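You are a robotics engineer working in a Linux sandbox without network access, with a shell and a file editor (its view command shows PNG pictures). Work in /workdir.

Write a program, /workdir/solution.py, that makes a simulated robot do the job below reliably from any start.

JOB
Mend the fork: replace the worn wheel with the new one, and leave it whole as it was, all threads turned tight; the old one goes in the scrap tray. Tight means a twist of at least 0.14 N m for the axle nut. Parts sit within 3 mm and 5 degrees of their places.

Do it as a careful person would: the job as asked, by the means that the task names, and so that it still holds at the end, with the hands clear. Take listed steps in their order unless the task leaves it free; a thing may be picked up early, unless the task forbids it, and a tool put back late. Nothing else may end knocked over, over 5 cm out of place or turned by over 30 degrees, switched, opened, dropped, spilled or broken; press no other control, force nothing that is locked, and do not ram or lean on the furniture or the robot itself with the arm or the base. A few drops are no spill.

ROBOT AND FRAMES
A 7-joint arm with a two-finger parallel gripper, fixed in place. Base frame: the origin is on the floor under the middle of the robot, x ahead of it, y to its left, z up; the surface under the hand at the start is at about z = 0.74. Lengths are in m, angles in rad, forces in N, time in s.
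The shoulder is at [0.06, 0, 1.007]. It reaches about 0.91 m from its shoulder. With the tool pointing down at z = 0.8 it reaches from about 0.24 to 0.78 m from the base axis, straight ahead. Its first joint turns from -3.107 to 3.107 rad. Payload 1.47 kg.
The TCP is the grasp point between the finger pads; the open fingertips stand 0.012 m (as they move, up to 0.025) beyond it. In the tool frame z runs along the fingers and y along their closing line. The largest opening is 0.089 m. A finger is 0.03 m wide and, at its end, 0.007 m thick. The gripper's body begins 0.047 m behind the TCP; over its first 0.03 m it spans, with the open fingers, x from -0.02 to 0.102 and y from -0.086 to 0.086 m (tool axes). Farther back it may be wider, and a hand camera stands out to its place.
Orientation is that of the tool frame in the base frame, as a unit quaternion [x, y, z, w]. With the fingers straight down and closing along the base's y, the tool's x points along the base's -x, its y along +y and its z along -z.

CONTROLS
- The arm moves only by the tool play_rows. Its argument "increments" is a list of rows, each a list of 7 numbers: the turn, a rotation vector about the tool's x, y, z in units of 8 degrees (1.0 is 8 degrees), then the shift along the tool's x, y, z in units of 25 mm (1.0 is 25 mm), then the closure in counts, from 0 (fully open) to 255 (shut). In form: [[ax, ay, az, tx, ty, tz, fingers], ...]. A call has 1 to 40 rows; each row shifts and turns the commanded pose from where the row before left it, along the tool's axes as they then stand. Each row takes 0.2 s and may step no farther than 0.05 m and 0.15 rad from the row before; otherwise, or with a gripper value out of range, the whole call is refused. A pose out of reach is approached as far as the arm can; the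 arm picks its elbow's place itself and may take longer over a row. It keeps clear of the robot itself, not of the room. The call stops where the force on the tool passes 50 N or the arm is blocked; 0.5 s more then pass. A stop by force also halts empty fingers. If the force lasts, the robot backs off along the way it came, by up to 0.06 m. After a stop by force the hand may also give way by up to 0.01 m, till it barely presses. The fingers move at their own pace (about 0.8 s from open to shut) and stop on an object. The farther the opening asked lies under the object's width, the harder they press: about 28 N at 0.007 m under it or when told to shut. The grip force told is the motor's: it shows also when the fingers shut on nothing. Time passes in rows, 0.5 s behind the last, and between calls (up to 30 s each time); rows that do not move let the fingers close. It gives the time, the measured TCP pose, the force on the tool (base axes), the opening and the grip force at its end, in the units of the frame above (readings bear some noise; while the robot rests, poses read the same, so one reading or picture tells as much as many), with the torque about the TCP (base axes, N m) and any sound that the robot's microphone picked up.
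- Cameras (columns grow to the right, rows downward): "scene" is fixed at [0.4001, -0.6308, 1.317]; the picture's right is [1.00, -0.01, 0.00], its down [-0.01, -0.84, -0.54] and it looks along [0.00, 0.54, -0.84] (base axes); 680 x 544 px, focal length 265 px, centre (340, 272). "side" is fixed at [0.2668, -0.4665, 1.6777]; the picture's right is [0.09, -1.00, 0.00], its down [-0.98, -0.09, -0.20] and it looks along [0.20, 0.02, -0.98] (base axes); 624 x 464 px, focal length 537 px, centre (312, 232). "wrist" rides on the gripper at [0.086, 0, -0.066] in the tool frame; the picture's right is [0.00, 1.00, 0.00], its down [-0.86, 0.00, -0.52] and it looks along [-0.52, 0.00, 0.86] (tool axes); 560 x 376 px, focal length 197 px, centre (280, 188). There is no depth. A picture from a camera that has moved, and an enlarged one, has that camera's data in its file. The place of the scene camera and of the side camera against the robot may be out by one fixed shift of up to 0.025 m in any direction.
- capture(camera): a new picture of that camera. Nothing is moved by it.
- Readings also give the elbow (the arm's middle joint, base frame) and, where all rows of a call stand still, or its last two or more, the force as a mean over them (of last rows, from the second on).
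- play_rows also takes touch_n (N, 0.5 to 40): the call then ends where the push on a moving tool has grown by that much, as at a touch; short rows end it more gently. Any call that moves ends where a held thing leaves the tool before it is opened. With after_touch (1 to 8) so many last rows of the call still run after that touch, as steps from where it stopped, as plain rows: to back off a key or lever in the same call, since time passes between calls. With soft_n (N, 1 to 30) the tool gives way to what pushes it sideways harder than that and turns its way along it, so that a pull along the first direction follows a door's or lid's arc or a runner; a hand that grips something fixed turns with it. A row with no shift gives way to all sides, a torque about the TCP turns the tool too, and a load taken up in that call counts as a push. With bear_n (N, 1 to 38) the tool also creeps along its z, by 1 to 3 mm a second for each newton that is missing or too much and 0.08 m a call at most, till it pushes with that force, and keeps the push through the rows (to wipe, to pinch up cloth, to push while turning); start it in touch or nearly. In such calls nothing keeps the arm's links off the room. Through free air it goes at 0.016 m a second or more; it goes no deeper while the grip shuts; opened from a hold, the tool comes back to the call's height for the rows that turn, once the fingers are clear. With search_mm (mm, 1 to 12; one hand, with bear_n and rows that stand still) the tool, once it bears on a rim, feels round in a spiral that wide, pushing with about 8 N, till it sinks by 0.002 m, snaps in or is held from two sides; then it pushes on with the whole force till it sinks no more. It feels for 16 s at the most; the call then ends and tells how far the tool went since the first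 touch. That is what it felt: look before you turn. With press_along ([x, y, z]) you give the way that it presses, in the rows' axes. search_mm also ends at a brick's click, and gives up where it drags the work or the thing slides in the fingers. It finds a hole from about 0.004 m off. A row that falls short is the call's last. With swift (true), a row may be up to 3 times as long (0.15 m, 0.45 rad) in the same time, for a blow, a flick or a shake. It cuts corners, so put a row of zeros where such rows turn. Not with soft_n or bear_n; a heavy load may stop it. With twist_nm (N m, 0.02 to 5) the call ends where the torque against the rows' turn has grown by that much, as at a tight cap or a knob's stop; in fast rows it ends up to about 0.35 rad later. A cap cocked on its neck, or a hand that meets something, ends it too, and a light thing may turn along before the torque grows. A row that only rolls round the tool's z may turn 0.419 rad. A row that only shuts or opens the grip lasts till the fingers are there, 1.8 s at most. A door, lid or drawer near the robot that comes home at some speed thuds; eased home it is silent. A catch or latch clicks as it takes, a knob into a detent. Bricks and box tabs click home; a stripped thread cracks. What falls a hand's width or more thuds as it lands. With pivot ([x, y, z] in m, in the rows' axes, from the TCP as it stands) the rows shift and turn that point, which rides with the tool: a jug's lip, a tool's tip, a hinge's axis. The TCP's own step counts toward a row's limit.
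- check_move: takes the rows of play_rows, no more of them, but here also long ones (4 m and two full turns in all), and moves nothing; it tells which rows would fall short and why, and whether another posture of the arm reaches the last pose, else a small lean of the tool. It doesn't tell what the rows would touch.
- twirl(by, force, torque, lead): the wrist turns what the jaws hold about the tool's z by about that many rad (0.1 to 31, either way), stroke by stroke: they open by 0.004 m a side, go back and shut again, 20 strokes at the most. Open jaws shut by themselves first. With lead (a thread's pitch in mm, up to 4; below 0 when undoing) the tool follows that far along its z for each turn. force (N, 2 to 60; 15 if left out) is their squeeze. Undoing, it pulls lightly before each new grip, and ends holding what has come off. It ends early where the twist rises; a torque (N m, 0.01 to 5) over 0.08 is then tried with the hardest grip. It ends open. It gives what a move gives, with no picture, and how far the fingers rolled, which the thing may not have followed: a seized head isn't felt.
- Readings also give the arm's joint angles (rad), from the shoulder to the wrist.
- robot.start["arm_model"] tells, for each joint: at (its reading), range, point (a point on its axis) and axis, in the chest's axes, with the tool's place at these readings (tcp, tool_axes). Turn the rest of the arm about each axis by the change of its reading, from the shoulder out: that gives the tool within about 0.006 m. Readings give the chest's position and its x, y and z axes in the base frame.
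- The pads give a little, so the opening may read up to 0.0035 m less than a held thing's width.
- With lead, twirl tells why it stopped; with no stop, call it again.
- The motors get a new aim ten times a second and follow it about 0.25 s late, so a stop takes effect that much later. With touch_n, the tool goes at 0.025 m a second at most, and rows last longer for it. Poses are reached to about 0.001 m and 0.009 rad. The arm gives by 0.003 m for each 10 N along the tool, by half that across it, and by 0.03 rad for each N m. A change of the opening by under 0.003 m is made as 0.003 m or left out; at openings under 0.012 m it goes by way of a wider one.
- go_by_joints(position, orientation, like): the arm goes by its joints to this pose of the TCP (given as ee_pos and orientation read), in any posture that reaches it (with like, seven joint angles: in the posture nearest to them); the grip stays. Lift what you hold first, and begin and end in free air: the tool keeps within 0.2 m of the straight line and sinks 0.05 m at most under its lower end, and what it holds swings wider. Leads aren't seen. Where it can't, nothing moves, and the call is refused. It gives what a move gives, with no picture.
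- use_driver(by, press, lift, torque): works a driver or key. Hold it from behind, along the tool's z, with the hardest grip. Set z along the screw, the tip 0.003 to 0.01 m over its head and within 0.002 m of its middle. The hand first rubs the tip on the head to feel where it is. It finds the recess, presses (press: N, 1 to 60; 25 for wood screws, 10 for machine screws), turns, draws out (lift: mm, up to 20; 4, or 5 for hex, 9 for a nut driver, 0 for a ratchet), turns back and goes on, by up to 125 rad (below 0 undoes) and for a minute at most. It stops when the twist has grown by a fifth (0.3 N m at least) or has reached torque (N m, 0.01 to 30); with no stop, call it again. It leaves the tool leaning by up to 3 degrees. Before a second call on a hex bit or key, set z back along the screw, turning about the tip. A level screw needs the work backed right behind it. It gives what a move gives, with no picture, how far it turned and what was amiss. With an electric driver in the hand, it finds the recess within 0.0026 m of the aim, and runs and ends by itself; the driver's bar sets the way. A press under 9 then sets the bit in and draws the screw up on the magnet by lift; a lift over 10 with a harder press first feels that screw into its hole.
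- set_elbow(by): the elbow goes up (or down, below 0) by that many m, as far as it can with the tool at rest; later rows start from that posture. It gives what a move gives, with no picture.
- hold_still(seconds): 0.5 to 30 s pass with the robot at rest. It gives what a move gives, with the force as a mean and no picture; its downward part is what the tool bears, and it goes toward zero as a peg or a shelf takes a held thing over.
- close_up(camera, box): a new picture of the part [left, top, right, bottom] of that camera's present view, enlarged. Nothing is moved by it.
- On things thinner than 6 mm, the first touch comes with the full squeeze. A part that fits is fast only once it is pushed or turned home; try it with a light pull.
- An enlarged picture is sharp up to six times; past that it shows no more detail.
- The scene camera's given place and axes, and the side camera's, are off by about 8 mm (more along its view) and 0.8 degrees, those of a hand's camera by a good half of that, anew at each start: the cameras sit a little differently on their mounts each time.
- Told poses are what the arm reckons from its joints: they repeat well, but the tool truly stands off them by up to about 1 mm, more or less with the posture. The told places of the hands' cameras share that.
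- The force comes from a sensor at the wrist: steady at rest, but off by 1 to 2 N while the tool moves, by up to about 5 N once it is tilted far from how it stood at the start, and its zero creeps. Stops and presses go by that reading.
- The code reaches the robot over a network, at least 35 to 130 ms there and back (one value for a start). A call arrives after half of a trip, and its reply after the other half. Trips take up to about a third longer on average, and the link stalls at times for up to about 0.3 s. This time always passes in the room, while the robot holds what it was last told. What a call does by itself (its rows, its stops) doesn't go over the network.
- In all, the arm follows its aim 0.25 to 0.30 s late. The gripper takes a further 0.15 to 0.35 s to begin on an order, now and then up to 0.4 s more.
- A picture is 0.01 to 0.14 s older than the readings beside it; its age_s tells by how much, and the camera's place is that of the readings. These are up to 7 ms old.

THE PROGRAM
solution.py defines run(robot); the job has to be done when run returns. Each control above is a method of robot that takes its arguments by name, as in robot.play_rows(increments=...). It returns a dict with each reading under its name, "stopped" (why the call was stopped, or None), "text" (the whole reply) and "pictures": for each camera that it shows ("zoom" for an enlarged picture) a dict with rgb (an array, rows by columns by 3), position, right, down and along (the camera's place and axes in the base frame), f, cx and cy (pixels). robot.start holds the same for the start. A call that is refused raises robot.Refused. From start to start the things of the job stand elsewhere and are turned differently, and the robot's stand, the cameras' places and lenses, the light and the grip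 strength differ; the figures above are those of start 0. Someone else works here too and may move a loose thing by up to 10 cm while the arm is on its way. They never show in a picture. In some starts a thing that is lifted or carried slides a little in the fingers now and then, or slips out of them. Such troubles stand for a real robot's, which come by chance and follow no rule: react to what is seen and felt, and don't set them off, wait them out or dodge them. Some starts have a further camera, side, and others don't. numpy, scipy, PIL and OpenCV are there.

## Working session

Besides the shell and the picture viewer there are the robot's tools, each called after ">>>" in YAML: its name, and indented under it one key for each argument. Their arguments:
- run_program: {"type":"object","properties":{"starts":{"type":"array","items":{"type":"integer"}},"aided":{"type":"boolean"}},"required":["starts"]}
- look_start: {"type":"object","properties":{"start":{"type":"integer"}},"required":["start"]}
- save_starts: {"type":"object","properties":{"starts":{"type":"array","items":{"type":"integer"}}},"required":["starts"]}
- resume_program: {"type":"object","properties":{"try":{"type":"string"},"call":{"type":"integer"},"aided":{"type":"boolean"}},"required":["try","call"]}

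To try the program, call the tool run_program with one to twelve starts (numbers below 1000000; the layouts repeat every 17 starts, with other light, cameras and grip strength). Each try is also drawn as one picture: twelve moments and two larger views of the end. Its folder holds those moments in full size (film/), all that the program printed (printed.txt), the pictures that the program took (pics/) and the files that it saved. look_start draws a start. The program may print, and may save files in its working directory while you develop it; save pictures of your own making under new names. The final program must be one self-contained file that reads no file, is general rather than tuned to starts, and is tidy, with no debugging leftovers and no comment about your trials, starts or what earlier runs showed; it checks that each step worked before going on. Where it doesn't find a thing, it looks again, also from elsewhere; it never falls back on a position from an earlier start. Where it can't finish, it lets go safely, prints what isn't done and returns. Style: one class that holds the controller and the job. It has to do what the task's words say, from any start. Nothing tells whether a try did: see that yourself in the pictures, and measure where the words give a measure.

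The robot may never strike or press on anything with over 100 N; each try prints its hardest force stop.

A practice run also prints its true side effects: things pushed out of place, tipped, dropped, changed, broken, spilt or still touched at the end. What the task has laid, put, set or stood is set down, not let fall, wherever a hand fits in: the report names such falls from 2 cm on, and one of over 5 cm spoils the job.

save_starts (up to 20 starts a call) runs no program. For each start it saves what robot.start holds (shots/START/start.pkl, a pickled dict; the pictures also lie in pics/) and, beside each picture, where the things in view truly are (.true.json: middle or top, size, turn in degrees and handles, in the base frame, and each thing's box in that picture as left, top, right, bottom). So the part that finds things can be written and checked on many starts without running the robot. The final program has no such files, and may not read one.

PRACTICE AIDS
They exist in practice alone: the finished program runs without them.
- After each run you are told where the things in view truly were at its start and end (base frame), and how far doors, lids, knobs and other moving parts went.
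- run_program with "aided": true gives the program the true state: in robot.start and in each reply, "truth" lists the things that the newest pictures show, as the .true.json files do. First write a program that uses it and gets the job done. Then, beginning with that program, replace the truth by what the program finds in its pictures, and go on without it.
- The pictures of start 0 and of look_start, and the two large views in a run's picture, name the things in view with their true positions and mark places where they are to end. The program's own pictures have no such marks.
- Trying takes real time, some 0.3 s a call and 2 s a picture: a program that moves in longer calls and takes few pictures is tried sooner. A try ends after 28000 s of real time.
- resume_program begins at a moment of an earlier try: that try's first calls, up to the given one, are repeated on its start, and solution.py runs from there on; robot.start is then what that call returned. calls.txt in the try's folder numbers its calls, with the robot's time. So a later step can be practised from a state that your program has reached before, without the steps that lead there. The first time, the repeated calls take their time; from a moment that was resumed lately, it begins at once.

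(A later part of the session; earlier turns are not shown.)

```bash
cd /workdir && ls && cat aided.py && nproc && free -g
```

```text
aided.py
base.py
e1.py
e2.py
e3.py
e4.py
e5.py
e6.py
e7.py
e8.py
mont.py
my
pics
runs
shots
solution.py
start0
import numpy as np, cv2, pickle
from scipy.spatial.transform import Rotation as Rot
UP=np.array([0,0,1.0])
def print(*a,**k):
    import builtins
    with open('log.txt','a') as f: builtins.print(*a,file=f,**k)
def wrap(a): return (a + np.pi) % (2 * np.pi) - np.pi
def radial(p): return np.arctan2(p[1], p[0] - 0.06)
def rz(a): return Rot.from_rotvec([0,0,a]).as_matrix()
def down(yaw): return rz(yaw)@np.diag([1.,-1,-1])
def yaw_of(R): return np.arctan2(R[1,0]+R[0,1],R[0,0]-R[1,1])
def cnt(gap): return int(round(255 * (1 - gap / 0.0887)))
def proj(pic, P):
    d = np.asarray(P) - pic['position']; z = d @ pic['along']
    return np.array([pic['cx'] + pic['f'] * (d @ pic['right']) / z, pic['cy'] + pic['f'] * (d @ pic['down']) / z]).T
class B:
    def __init__(s, robot):
        s.r=robot; s.last=robot.start; s.grip=0; s.sync(); s.k=0
        c=robot.start['pictures']['wrist']; R=s.R
        s.cam={k:R.T@c[k] for k in ('right','down','along')}; s.cam['position']=R.T@(c['position']-s.p); s.f=c['f']
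        s.T={}; s.note(robot.start)
    p=property(lambda s: np.array(s.last['ee_pos'],float))
    R=property(lambda s: Rot.from_quat(s.last['orientation']).as_matrix())
    gap=property(lambda s: s.last['finger_gap'])
    def sync(s): s.ap,s.aR=s.p,s.R
    def note(s,o):
        for t in o.get('truth') or []:
            if 'centre' in t: s.T[t['name']]=t
            elif 'top' in t and t['name']=='scrap tray': s.T['scrap tray']=dict(t,centre=t['top'],tilt=0)
    def c(s,n): return np.array(s.T[n]['centre'])
    def call(s,name,**k):
        o=getattr(s.r,name)(**k)
        if 'ee_pos' in o: s.last=o
        s.note(o)
        for key in o:
            if key not in KNOWN and not key.startswith(('stopped in','taken')) and 'times;' not in key: print('   KEY',key,o[key])
        if o['stopped'] and 'as much as was asked' not in o['stopped']: print('   STOP',name,o['stopped'])
        return o
    def mv(s,p,R=None,step=0.035,**k):
        p=np.array(p,float); p0,R0=s.ap,s.aR
        if R is None: R=R0
        j7=s.last['joint angles'][6]
        turn=wrap(yaw_of(R)-radial(p))-(-j7+wrap(yaw_of(R0)-radial(p0)+j7))+wrap(radial(p)-radial(p0))
        if abs(wrap(turn))<0.2: turn=wrap(turn)
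        rv=Rot.from_matrix(R0.T@rz(-turn)@R).as_rotvec()
        n=int(max(1,np.ceil(np.linalg.norm(p-p0)/step),np.ceil((abs(turn)+np.linalg.norm(rv))/0.14)))
        rows=[]; Rp=R0
        for i in range(1,n+1):
            Ri=rz(turn*i/n)@R0@Rot.from_rotvec(rv*i/n).as_matrix()
            rows.append([float(x) for x in [*(Rot.from_matrix(Rp.T@Ri).as_rotvec()/np.radians(8)),*(Rp.T@(p-p0)/n/0.025),s.grip]]); Rp=Ri
        while rows:
            o=s.call('play_rows',increments=rows[:40],**k); rows=rows[40:]
            if o['stopped']: break
        if o['stopped']:
            d=(p-p0)/max(1e-9,np.linalg.norm(p-p0)); s.ap=p0+d*((s.p-p0)@d); s.aR=R
            if 'as much as was asked' not in o['stopped']: s.sync()
        else:
            s.ap,s.aR=p,R
            if np.linalg.norm(s.p-p)>0.004: print('   SHORT',np.round(s.p-p,4)); s.sync()
            elif np.linalg.norm(o['force'])<4:
                s.ap=p+0.3*(s.p-p); s.aR=R@Rot.from_rotvec(0.3*Rot.from_matrix(R.T@s.R).as_rotvec()).as_matrix()
        return o
    def fingers(s,gap):
        s.grip=cnt(gap); return s.call('play_rows',increments=[[0,0,0,0,0,0,s.grip]])
    def snap(s,name,P=None,size=None,cam='wrist'):
        if P is None: o=s.call('capture',camera=cam); pic=o['pictures'][cam]
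        else:
            c={k:s.R@v for k,v in s.cam.items()}; c['position']=c['position']+s.p; c.update(f=s.f,cx=280,cy=188)
            u,v=proj(c,P); hv=float(np.clip(s.f*size/((P-c['position'])@c['along']),32,187)); hu=hv*560/376
            u=np.clip(u,hu,560-hu); v=np.clip(v,hv,376-hv)
            o=s.call('close_up',camera='wrist',box=[int(u-hu),int(v-hv),int(u+hu),int(v+hv)]); pic=o['pictures']['zoom']
        d=dict(pic); d.update(tcp=s.p,R=s.R,gap=s.gap,truth=dict(s.T)); d['rgb']=cv2.imencode('.png',pic['rgb'])[1]
        pickle.dump(d,open('%02d_%s.pkl'%(s.k,name),'wb')); s.k+=1
    def inhand(s,tag,n):
        print(tag,n,'tcp',s.last['ee_pos'],'rel',np.round(s.R.T@(s.c(n)-s.p)*1000).tolist(),'tilt',s.T[n]['tilt'],'gap',s.gap,s.last['gripper_force'])
KNOWN={'stopped','text','time_s','ee_pos','orientation','force','mean force','torque','finger_gap','gripper_force','joint angles','elbow',"joints allow a turn about the tool's z of",'chest position','chest axes','truth','pictures','stops so far','fingers rolled','strokes'}
def okyaw(p,ys): return min(ys,key=lambda y:abs(wrap(y-radial(p)))>2.6)
def run(robot):
    b=B(robot); z=lambda P,h: np.array([P[0],P[1],h])
    NUT,LEG,OLD,NEW,TRAY='axle nut','red fork leg','worn wheel','new wheel','scrap tray'
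    A=b.c(NUT); a=np.radians(b.T[LEG]['yaw']); U=np.array([np.cos(a),np.sin(a),0]); V=np.cross(UP,U); Y=a+np.pi; D=down(Y)
    b.mv(z(A-0.08*U-0.08*V,1.0),D); b.snap('over'); b.snap('scene',cam='scene')
    C=z(A+0.025*U,0.79); s0=np.sign(wrap(Y-radial(A)))
    for w in [2.1,0,-2.1]:
        b.mv(z(A+0.02*U,0.90),down(radial(A)+s0*w)); b.snap('cal',C,0.075)
    b.mv(z(A+0.02*U,0.90),D); b.snap('cal',C,0.075)
    b.fingers(0); b.mv(z(A,0.865),D); b.mv(z(A,0.845),step=0.002,touch_n=3); print('touch',b.p[2]); b.mv(z(A,0.865))
    b.fingers(0.045); b.snap('nutjig',z(A,0.826),0.025); b.mv(z(A,0.8445),step=0.005); b.fingers(0.018); b.snap('nutgrip',z(A,0.826),0.022)
    rise=0
    for k in range(8):
        o=b.call('twirl',by=-31,force=40,lead=-1.25); print('rolled',o['fingers rolled'],o['strokes'],b.c(NUT),b.p)
        if o['finger_gap']<0.03: break
        if o['stopped'] and 'come off' in o['stopped']:
            b.sync(); b.grip=cnt(b.gap); b.mv(z(A,0.852)); b.fingers(0.018); print('regrip'); break
        rise-=o['fingers rolled']*0.00125/6.283; b.sync(); b.grip=cnt(b.gap); b.mv(z(A,0.844+rise))
    b.sync(); b.grip=cnt(0.018); b.mv(z(b.ap,0.868),step=0.005); b.snap('nuthand',b.p-0.016*UP,0.022); b.inhand('off',NUT)
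    def spot(extra):
        obs=[(b.c(NEW),0.05),(b.c(TRAY),0.09)]+extra
        cs=[A+u*U-v*V for u in np.arange(-0.1,0.16,0.01) for v in (0.105,0.12)]
        return max(cs,key=lambda c:min([0.075]+[np.linalg.norm((c-o)[:2])-r for o,r in obs])-0.05*np.linalg.norm((c-A)[:2]))
    def park(n,P,h,op):
        b.mv(z(P,0.868),D,step=0.025); b.inhand('carried',n); b.mv(z(P,h+0.012),step=0.025); b.mv(z(P,h-0.012),step=0.002,touch_n=3); b.inhand('set',n)
        b.fingers(op); b.mv(z(P,0.88))
    def pick(n,h,op,cl,size,top,yaw=None):
        b.fingers(op)
        for k in range(3):
            P=b.c(n); R=down(okyaw(P,[Y,Y-1,Y+1]) if yaw is None else yaw())
            if n==LEG: P=P-0.002*R[:,0]
            b.mv(z(P,0.88),R); b.snap('look'); b.snap('far_'+n[:3],z(P,top),size*1.3)
            b.mv(z(P,h+0.045)); b.snap('near_'+n[:3],z(P,top),size); b.mv(z(P,h),step=0.005,touch_n=4); b.snap('at_'+n[:3],z(P,top),size)
            if np.linalg.norm((b.c(n)-P)[:2])<0.005: break
            print('MOVED',n,P,b.c(n),b.T[n]['yaw']); b.mv(z(P,0.88)); b.snap('scene',cam='scene')
        b.fingers(cl); b.inhand('grip',n); b.mv(z(P,0.868),step=0.025); b.inhand('lifted',n)
    N=spot([]); park(NUT,N,0.768,0.045)
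    G=A+0.024*U; b.fingers(0.056); b.mv(z(G,0.88),D); b.snap('legjig',z(G,0.815),0.045); b.mv(z(G,0.833),step=0.01); b.fingers(0.028); b.snap('leggrip',z(G,0.817),0.04); b.inhand('grip',LEG)
    b.mv(z(G,0.868),step=0.004); b.snap('leghand',b.p-0.016*UP,0.04); b.inhand('off',LEG)
    park(LEG,spot([(N,0.02)]),0.7665,0.056)
    b.fingers(0.0887); b.mv(z(A,0.88),D); b.snap('oldjig',z(A,0.8),0.045); b.mv(z(A,0.792),step=0.01); b.fingers(0.068); b.snap('oldgrip',z(A,0.8),0.04); b.inhand('grip',OLD)
    b.mv(z(A,0.868),step=0.005); b.snap('oldhand',b.p+0.008*UP,0.04); b.inhand('off',OLD)
    b.snap('scene',cam='scene')
    for k in range(2):
        T=b.c(TRAY); t=np.radians(b.T[TRAY]['yaw']); ty=min([t,t+np.pi],key=lambda y:abs(wrap(y-radial(T))))
        e=np.array([np.cos(radial(T)),np.sin(radial(T)),0]); r=np.hypot(T[0]-0.06,T[1]); lean=np.arcsin(max(0,r-0.70)/0.247)
        R=Rot.from_rotvec(-lean*np.cross(UP,e)).as_matrix()@down(ty)
        b.mv(z(T,0.868),R,step=0.025); b.snap('trayhand'); b.inhand('carried',OLD); b.mv(z(T,0.80),step=0.02); b.snap('trayhand')
        if np.linalg.norm((b.c(TRAY)-T)[:2])<0.005: break
        print('MOVED tray',T,b.c(TRAY)); b.mv(z(T,0.868))
    b.mv(z(T,0.755),step=0.002,touch_n=4); b.inhand('set',OLD); b.fingers(0.084); b.mv(z(T,0.88),step=0.02); b.snap('traydone')
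    b.mv(z(A,0.88),D); b.snap('barejig',z(A+0.02*U,0.8),0.06)
    pick(NEW,0.761,0.0887,0.068,0.04,0.77)
    def fit(n,P,h0,h1,size,top):
        b.mv(z(P,0.868),D,step=0.025); b.snap('hand_'+n[:3],b.p+top*UP,size); b.inhand('carried',n)
        rel=b.c(n)-b.p; P=P-rel*[1,1,0]-(0.002*U if n==LEG else 0)
        b.mv(z(P,h0),step=0.01); o=b.mv(z(P,h1-0.006),step=0.002,touch_n=6); b.inhand('touch',n)
        if b.p[2]>h1+0.003:
            o=b.call('play_rows',increments=[[0,0,0,0,0,0,b.grip]]*15,bear_n=10,search_mm=4); b.sync(); b.inhand('search',n)
    fit(NEW,A,0.856,0.792,0.04,0.008); b.fingers(0.0887); b.mv(z(A,0.88),step=0.02); b.snap('newjig',z(A,0.8),0.045)
    pick(LEG,0.7665,0.056,0.028,0.045,0.75,lambda:np.radians(b.T[LEG]['yaw'])+np.pi)
    fit(LEG,G,0.860,0.833,0.04,-0.016); b.fingers(0.05); b.mv(z(G,0.88),step=0.02); b.snap('legjig',z(G,0.815),0.045)
    pick(NUT,0.767,0.05,0.018,0.022,0.752)
    fit(NUT,A,0.860,0.8525,0.022,-0.014)
    for k in range(5):
        o=b.call('twirl',by=31,force=20,lead=1.25,torque=0.17); print('rolled',o['fingers rolled'],o['strokes'],b.c(NUT),b.p)
        if o['stopped']: break
        b.sync(); b.grip=cnt(b.gap); b.mv(z(A,b.c(NUT)[2]+0.0215))
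    b.sync(); b.fingers(0)
    for k in range(3): o=b.call('play_rows',increments=[[0,0,0.5,0,0,0,255]]); print('torque',o['torque'][2],o['gripper_force'],end='; ')
    b.fingers(0.045); b.sync(); b.mv(z(A,0.9)); b.snap('end',C,0.075)
    print('END',{n:(b.T[n]['centre'],b.T[n]['yaw'],b.T[n]['tilt']) for n in (NUT,LEG,NEW,OLD)})
2
               total        used        free      shared  buff/cache   available
Mem:               3           0           3           0           0           3
Swap:              0           0           0
```

```bash
cd /workdir && ls runs runs/015_start19 shots/0 shots/0/pics && cat shots/0/pics/*scene*.true.json | head -120; cat mont.py
```

```text
runs:
002_start1
003_start1
004_start1
005_start1
006_start1
007_start1
008_start1
009_start1
010_start1
011_start1
012_start1
013_start0
013_start5
014_start10
014_start11
014_start12
014_start13
014_start14
014_start2
014_start3
014_start4
014_start6
014_start7
014_start8
014_start9
015_start19
015_start20
015_start21
015_start23
015_start24
015_start25
015_start26
015_start27
015_start29
015_start30
015_start32
015_start33

runs/015_start19:
00_over.pkl
01_scene.pkl
02_cal.pkl
03_cal.pkl
04_cal.pkl
05_cal.pkl
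06_nutjig.pkl
07_nutgrip.pkl
08_nuthand.pkl
09_legjig.pkl
10_leggrip.pkl
11_leghand.pkl
12_oldjig.pkl
13_oldgrip.pkl
14_oldhand.pkl
15_scene.pkl
16_trayhand.pkl
17_trayhand.pkl
18_traydone.pkl
19_barejig.pkl
20_look.pkl
21_far_new.pkl
22_near_new.pkl
23_at_new.pkl
24_hand_new.pkl
25_newjig.pkl
26_look.pkl
27_far_red.pkl
28_near_red.pkl
29_at_red.pkl
30_hand_red.pkl
31_legjig.pkl
32_look.pkl
33_far_axl.pkl
34_near_axl.pkl
35_at_axl.pkl
36_hand_axl.pkl
37_end.pkl
calls.txt
film
film.png
log.txt
pics
printed.txt
solution.py

shots/0:
pics
start.pkl

shots/0/pics:
000_scene.json
000_scene.png
000_scene.true.json
000_side.json
000_side.png
000_side.true.json
000_wrist.json
000_wrist.png
000_wrist.true.json
{"time_s": 0.0, "things": [{"name": "new wheel", "centre": [0.554, -0.235, 0.757], "size": [0.076, 0.076, 0.035], "yaw": -13.0, "tilt": 0, "foot_top_z": [0.74, 0.775], "box": [385, 253, 415, 281]}, {"name": "red fork leg", "centre": [0.47, -0.392, 0.812], "size": [0.08, 0.036, 0.01], "yaw": -90.0, "tilt": 1, "foot_top_z": [0.806, 0.817], "box": [367, 295, 387, 330]}, {"name": "axle nut", "centre": [0.47, -0.37, 0.824], "size": [0.026, 0.026, 0.013], "yaw": -90.0, "tilt": 0, "foot_top_z": [0.817, 0.83], "box": [370, 293, 382, 306]}, {"name": "worn wheel", "centre": [0.47, -0.37, 0.789], "size": [0.076, 0.076, 0.035], "yaw": -90.0, "tilt": 0, "foot_top_z": [0.771, 0.806], "box": [357, 291, 391, 324]}, {"name": "scrap tray", "top": [0.435, -0.581, 0.744], "size": [0.109, 0.129], "yaw": -68.0}, {"name": "scrap tray", "centre": [0.435, -0.581, 0.754], "size": [0.115, 0.135, 0.028], "yaw": -68.0, "tilt": 0, "foot_top_z": [0.74, 0.768], "box": [322, 371, 409, 463]}]}import sys,cv2,numpy as np
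out=sys.argv[1]; cols=int(sys.argv[2]); fs=sys.argv[3:]
ims=[cv2.imread(f) for f in fs]
h=max(i.shape[0] for i in ims); w=max(i.shape[1] for i in ims)
o=np.zeros((h*((len(ims)+cols-1)//cols),w*cols,3),np.uint8)
for k,(i,f) in enumerate(zip(ims,fs)):
    cv2.putText(i,'/'.join(f.split('/')[-2:])[:-4],(4,14),0,0.45,(0,255,0),1)
    o[k//cols*h:k//cols*h+i.shape[0],k%cols*w:k%cols*w+i.shape[1]]=i
cv2.imwrite(out,o)
```

```bash
cd /workdir && cat > dat.py <<'E'
import pickle,cv2,glob,numpy as np
def load(f):
    d=pickle.load(open(f,'rb')); d['rgb']=cv2.imdecode(d['rgb'],1); return d
def get(run,tag):
    return [load(f) for f in sorted(glob.glob(f'/workdir/runs/{run}/*_{tag}.pkl'))]
RUNS=sorted(p.split('/')[-1] for p in glob.glob('/workdir/runs/01[345]_*'))
GOOD=[r for r in RUNS if not r.startswith('014')]
def sheet(name,ims,cols,labels=None,scale=1):
    ims=[np.ascontiguousarray(cv2.resize(i,None,fx=scale,fy=scale,interpolation=cv2.INTER_AREA) if scale!=1 else i) for i in ims]
    h=max(i.shape[0] for i in ims); w=max(i.shape[1] for i in ims)
    o=np.zeros((h*((len(ims)+cols-1)//cols),w*cols,3),np.uint8)
    for k,i in enumerate(ims):
        if i.ndim==2: i=np.dstack([i]*3)
        i=i.copy()
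        if labels: cv2.putText(i,str(labels[k]),(4,14),0,0.45,(0,255,0),1)
        o[k//cols*h:k//cols*h+i.shape[0],k%cols*w:k%cols*w+i.shape[1]]=i
    cv2.imwrite('/workdir/my/'+name+'.png',o[...,::-1])
E
python3 - <<'E'
from dat import *
r='015_start19'
fs=sorted(glob.glob(f'runs/{r}/*.pkl'))
ims=[load(f)['rgb'] for f in fs if 'scene' not in f]; L=[f.split('/')[-1] for f in fs if 'scene' not in f]
sheet('s19a',ims[:12],3,L[:12]); sheet('s19b',ims[12:24],3,L[12:24]); sheet('s19c',ims[24:],3,L[24:])
E
```

```text
(no output)
```

View /workdir/my/s19a.png

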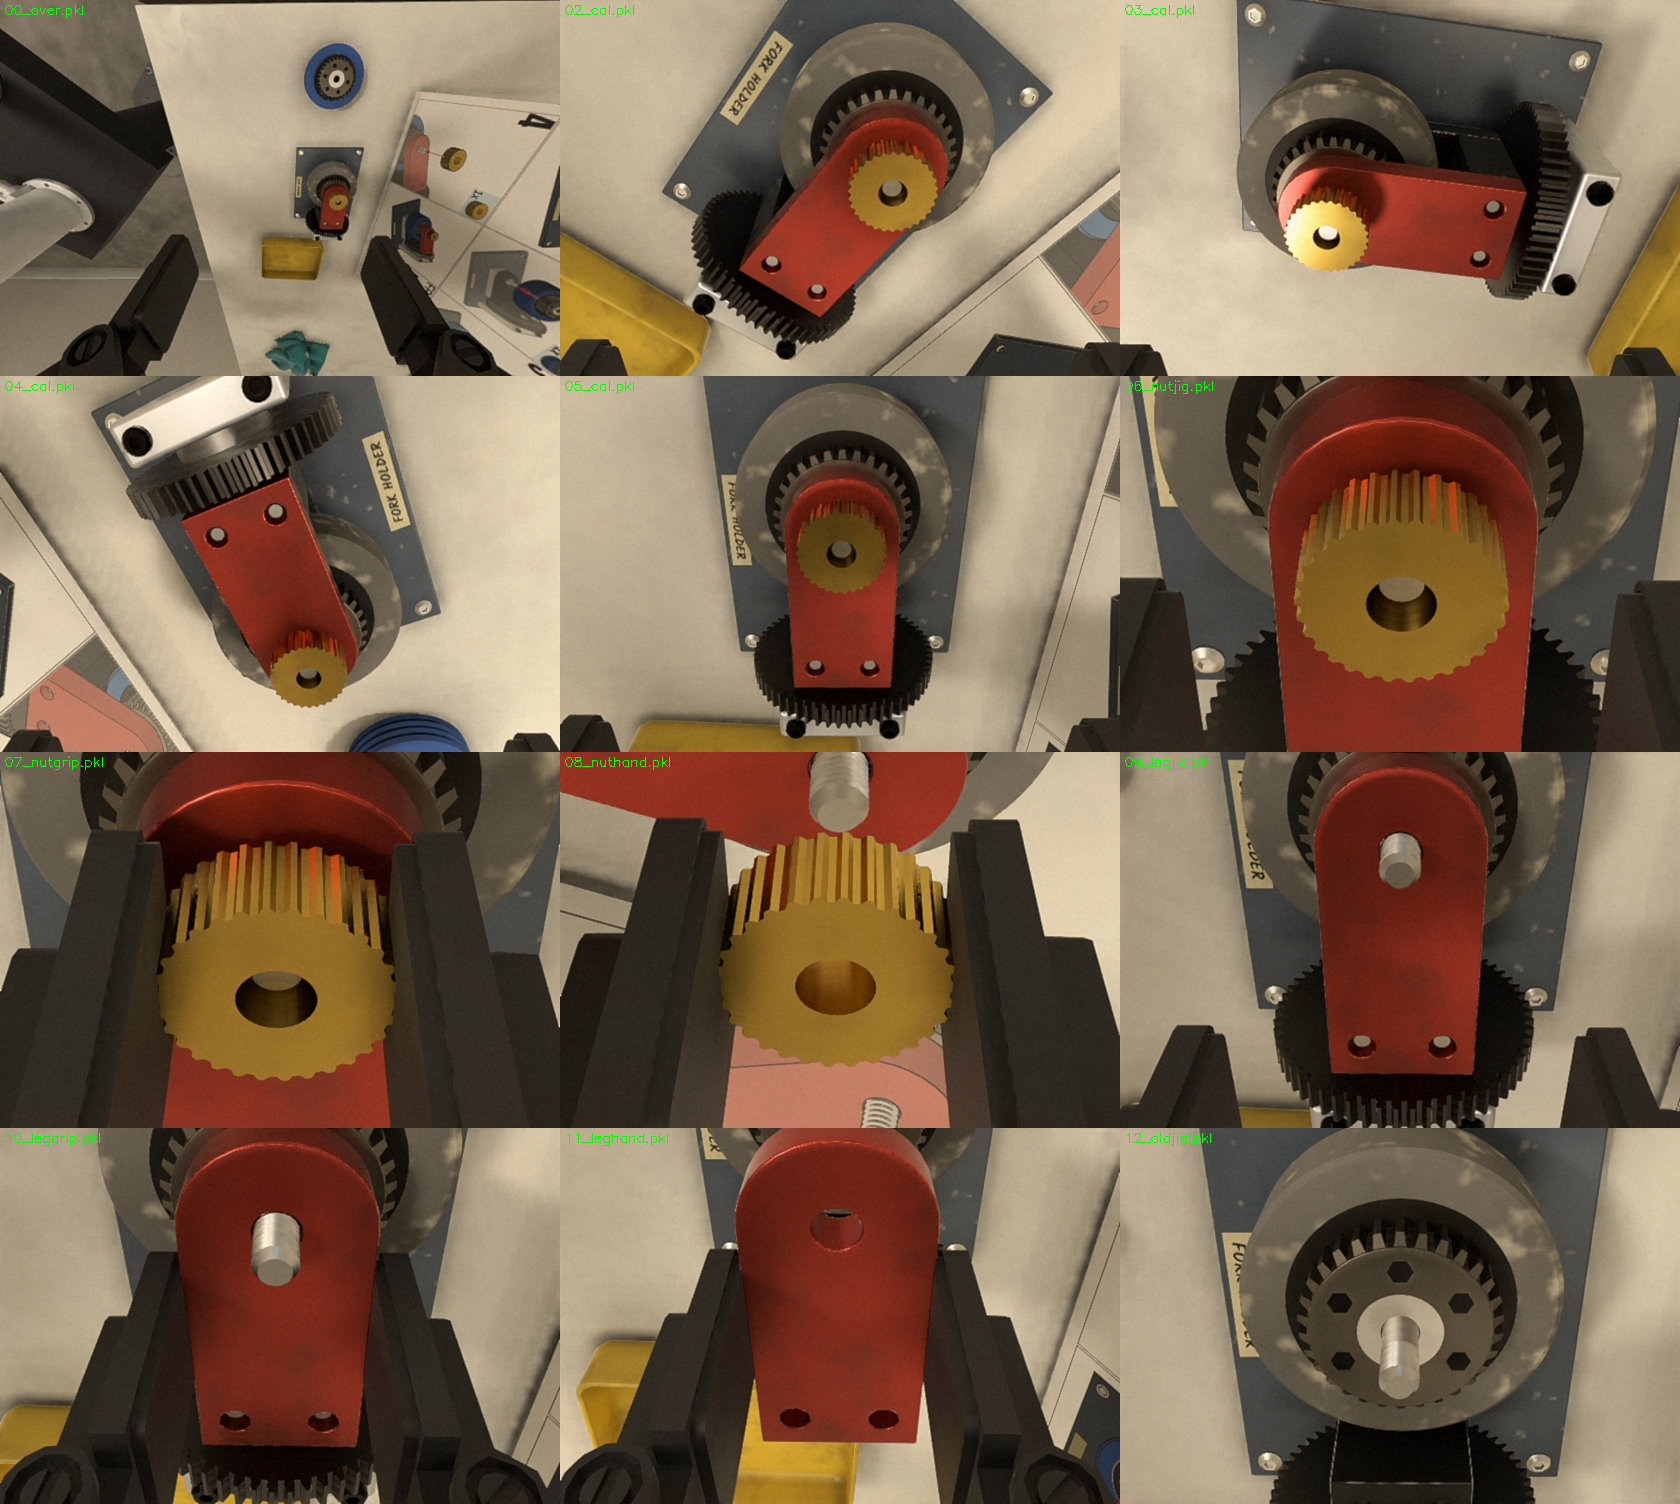

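View /workdir/my/s19b.png

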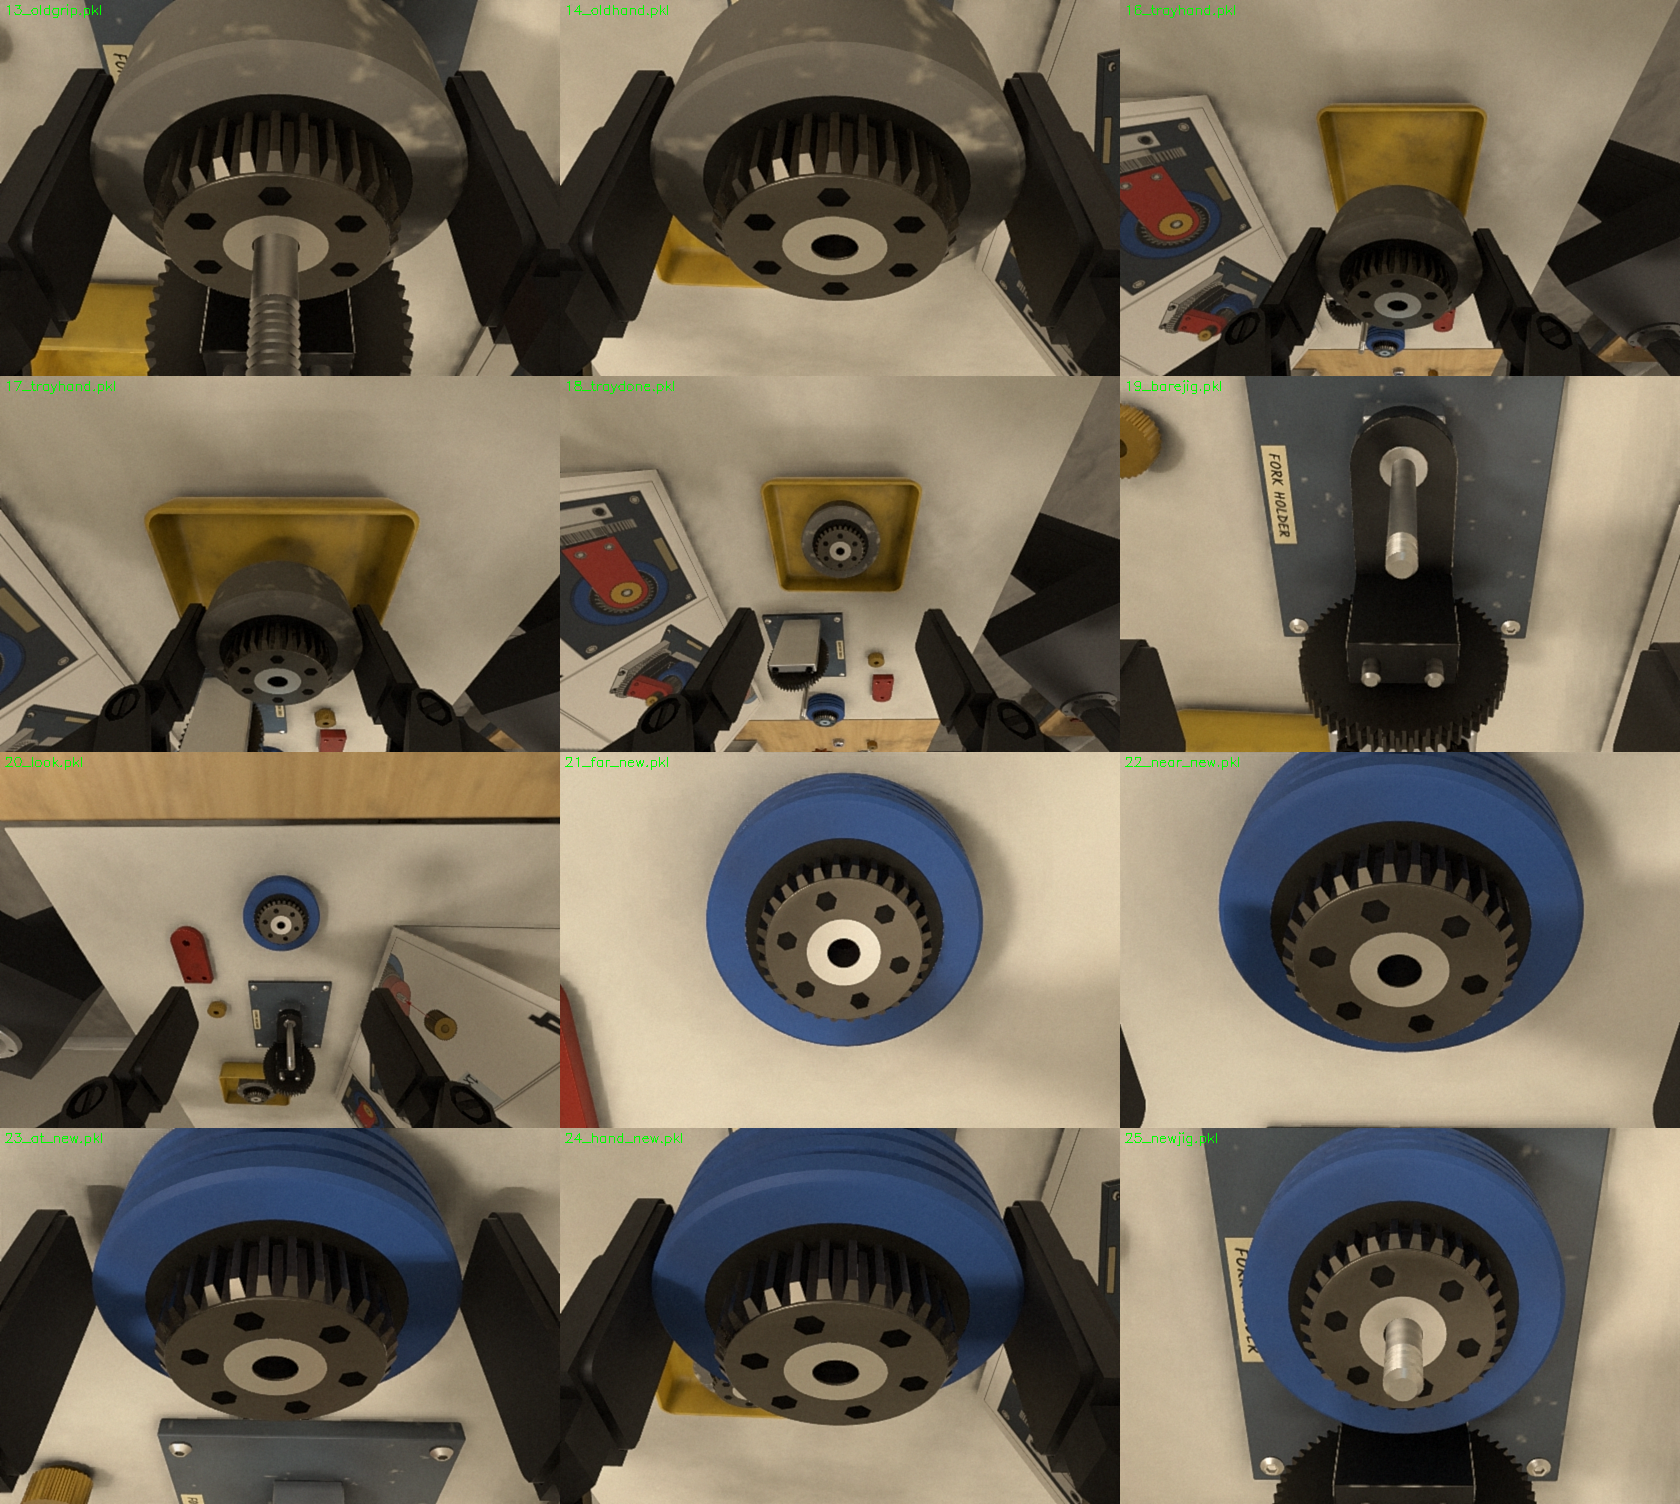

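View /workdir/my/s19c.png

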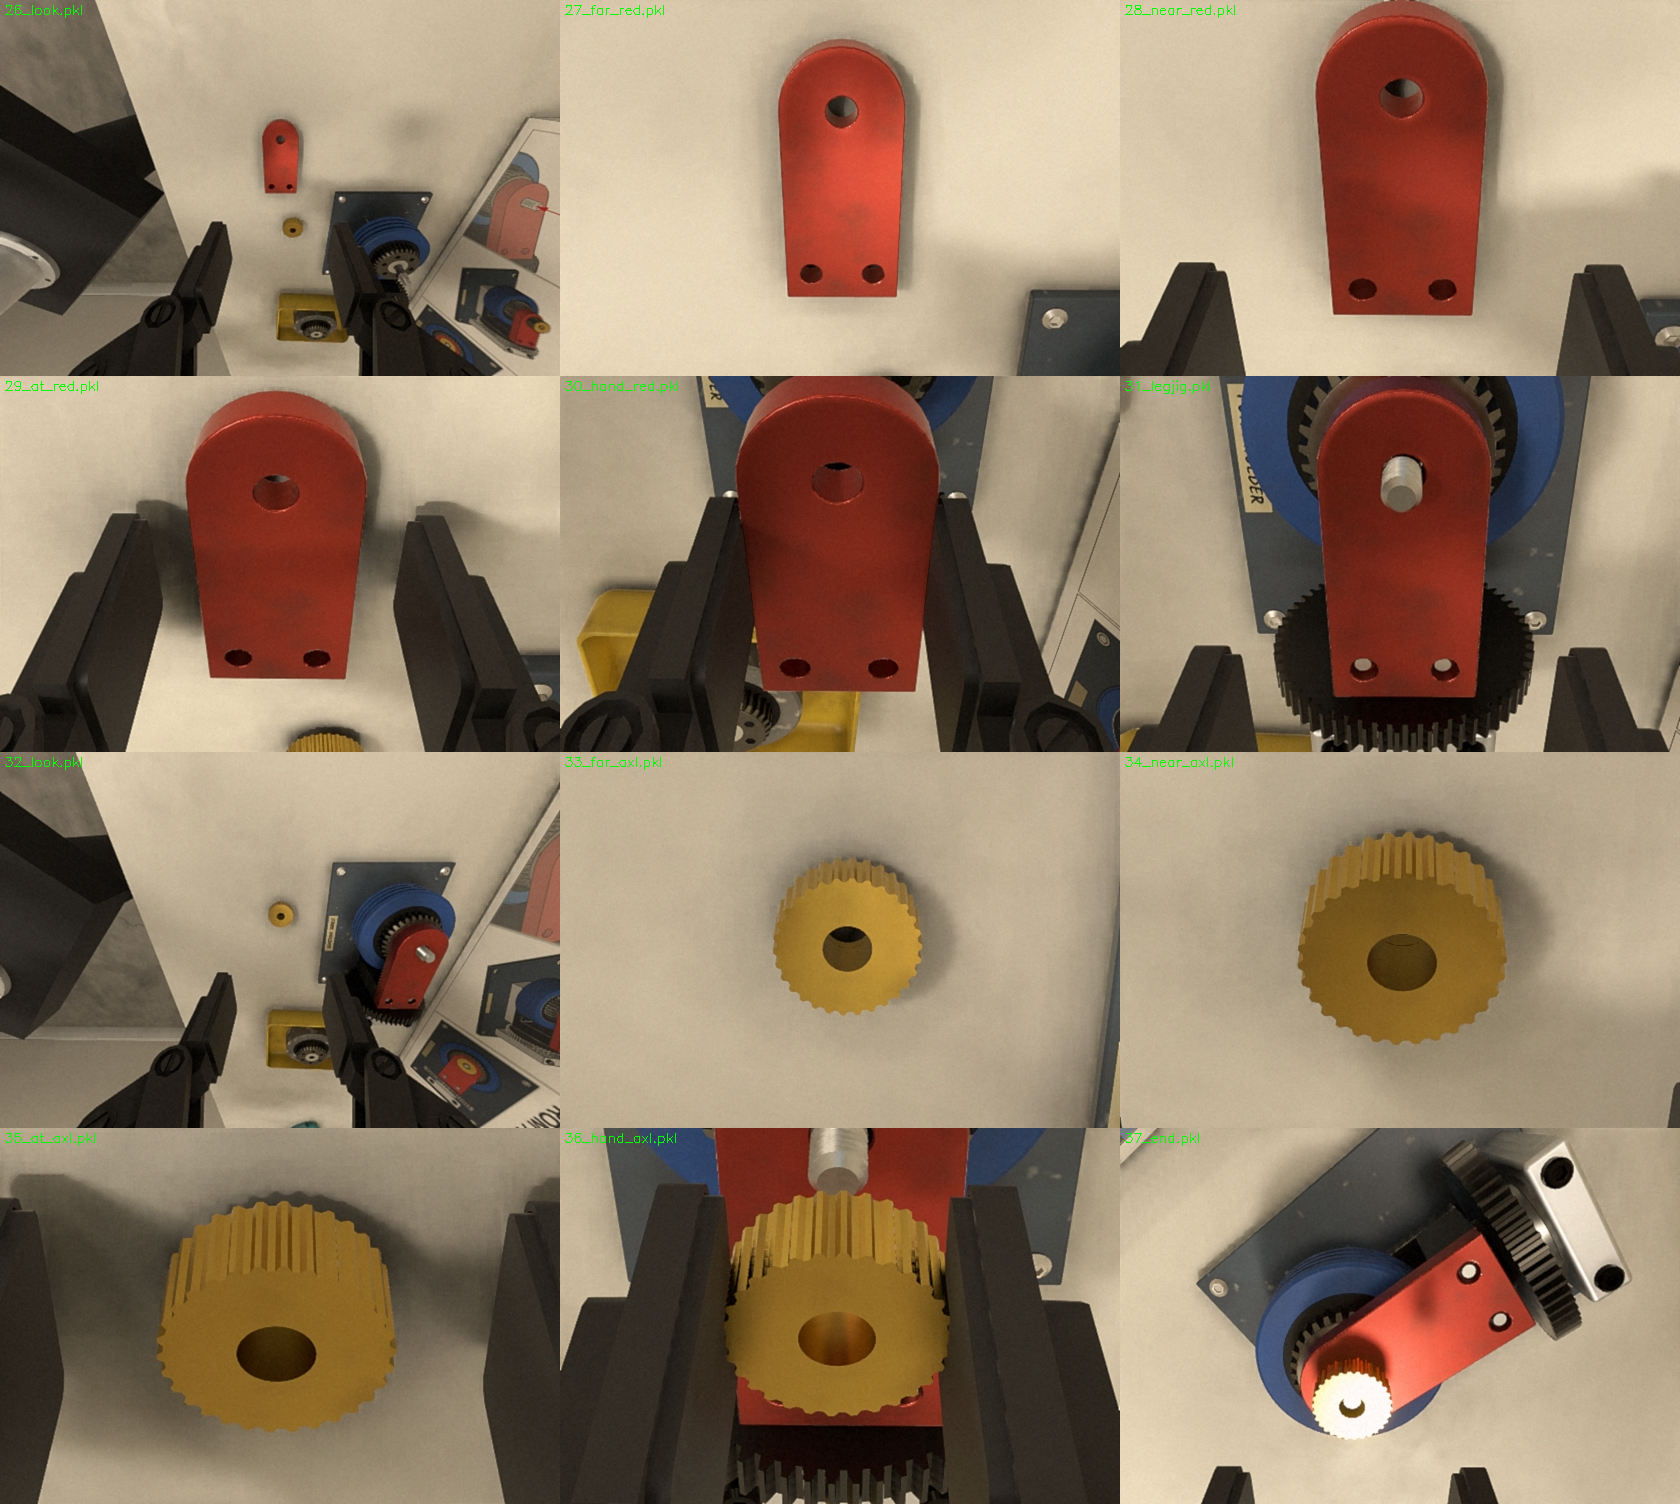

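```bash
cd /workdir && python3 - <<'E'
from dat import *
ims=[];L=[]
for r in RUNS:
    c=get(r,'cal')
    ims+= [c[0]['rgb'],c[2]['rgb']]; L+=[r,r]
sheet('calall',ims[:48],6,L,0.5)
ims=[get(r,'over')[0]['rgb'] for r in RUNS]
sheet('overall',ims[:24],4,RUNS,0.8)
E
```

```text
(no output)
```

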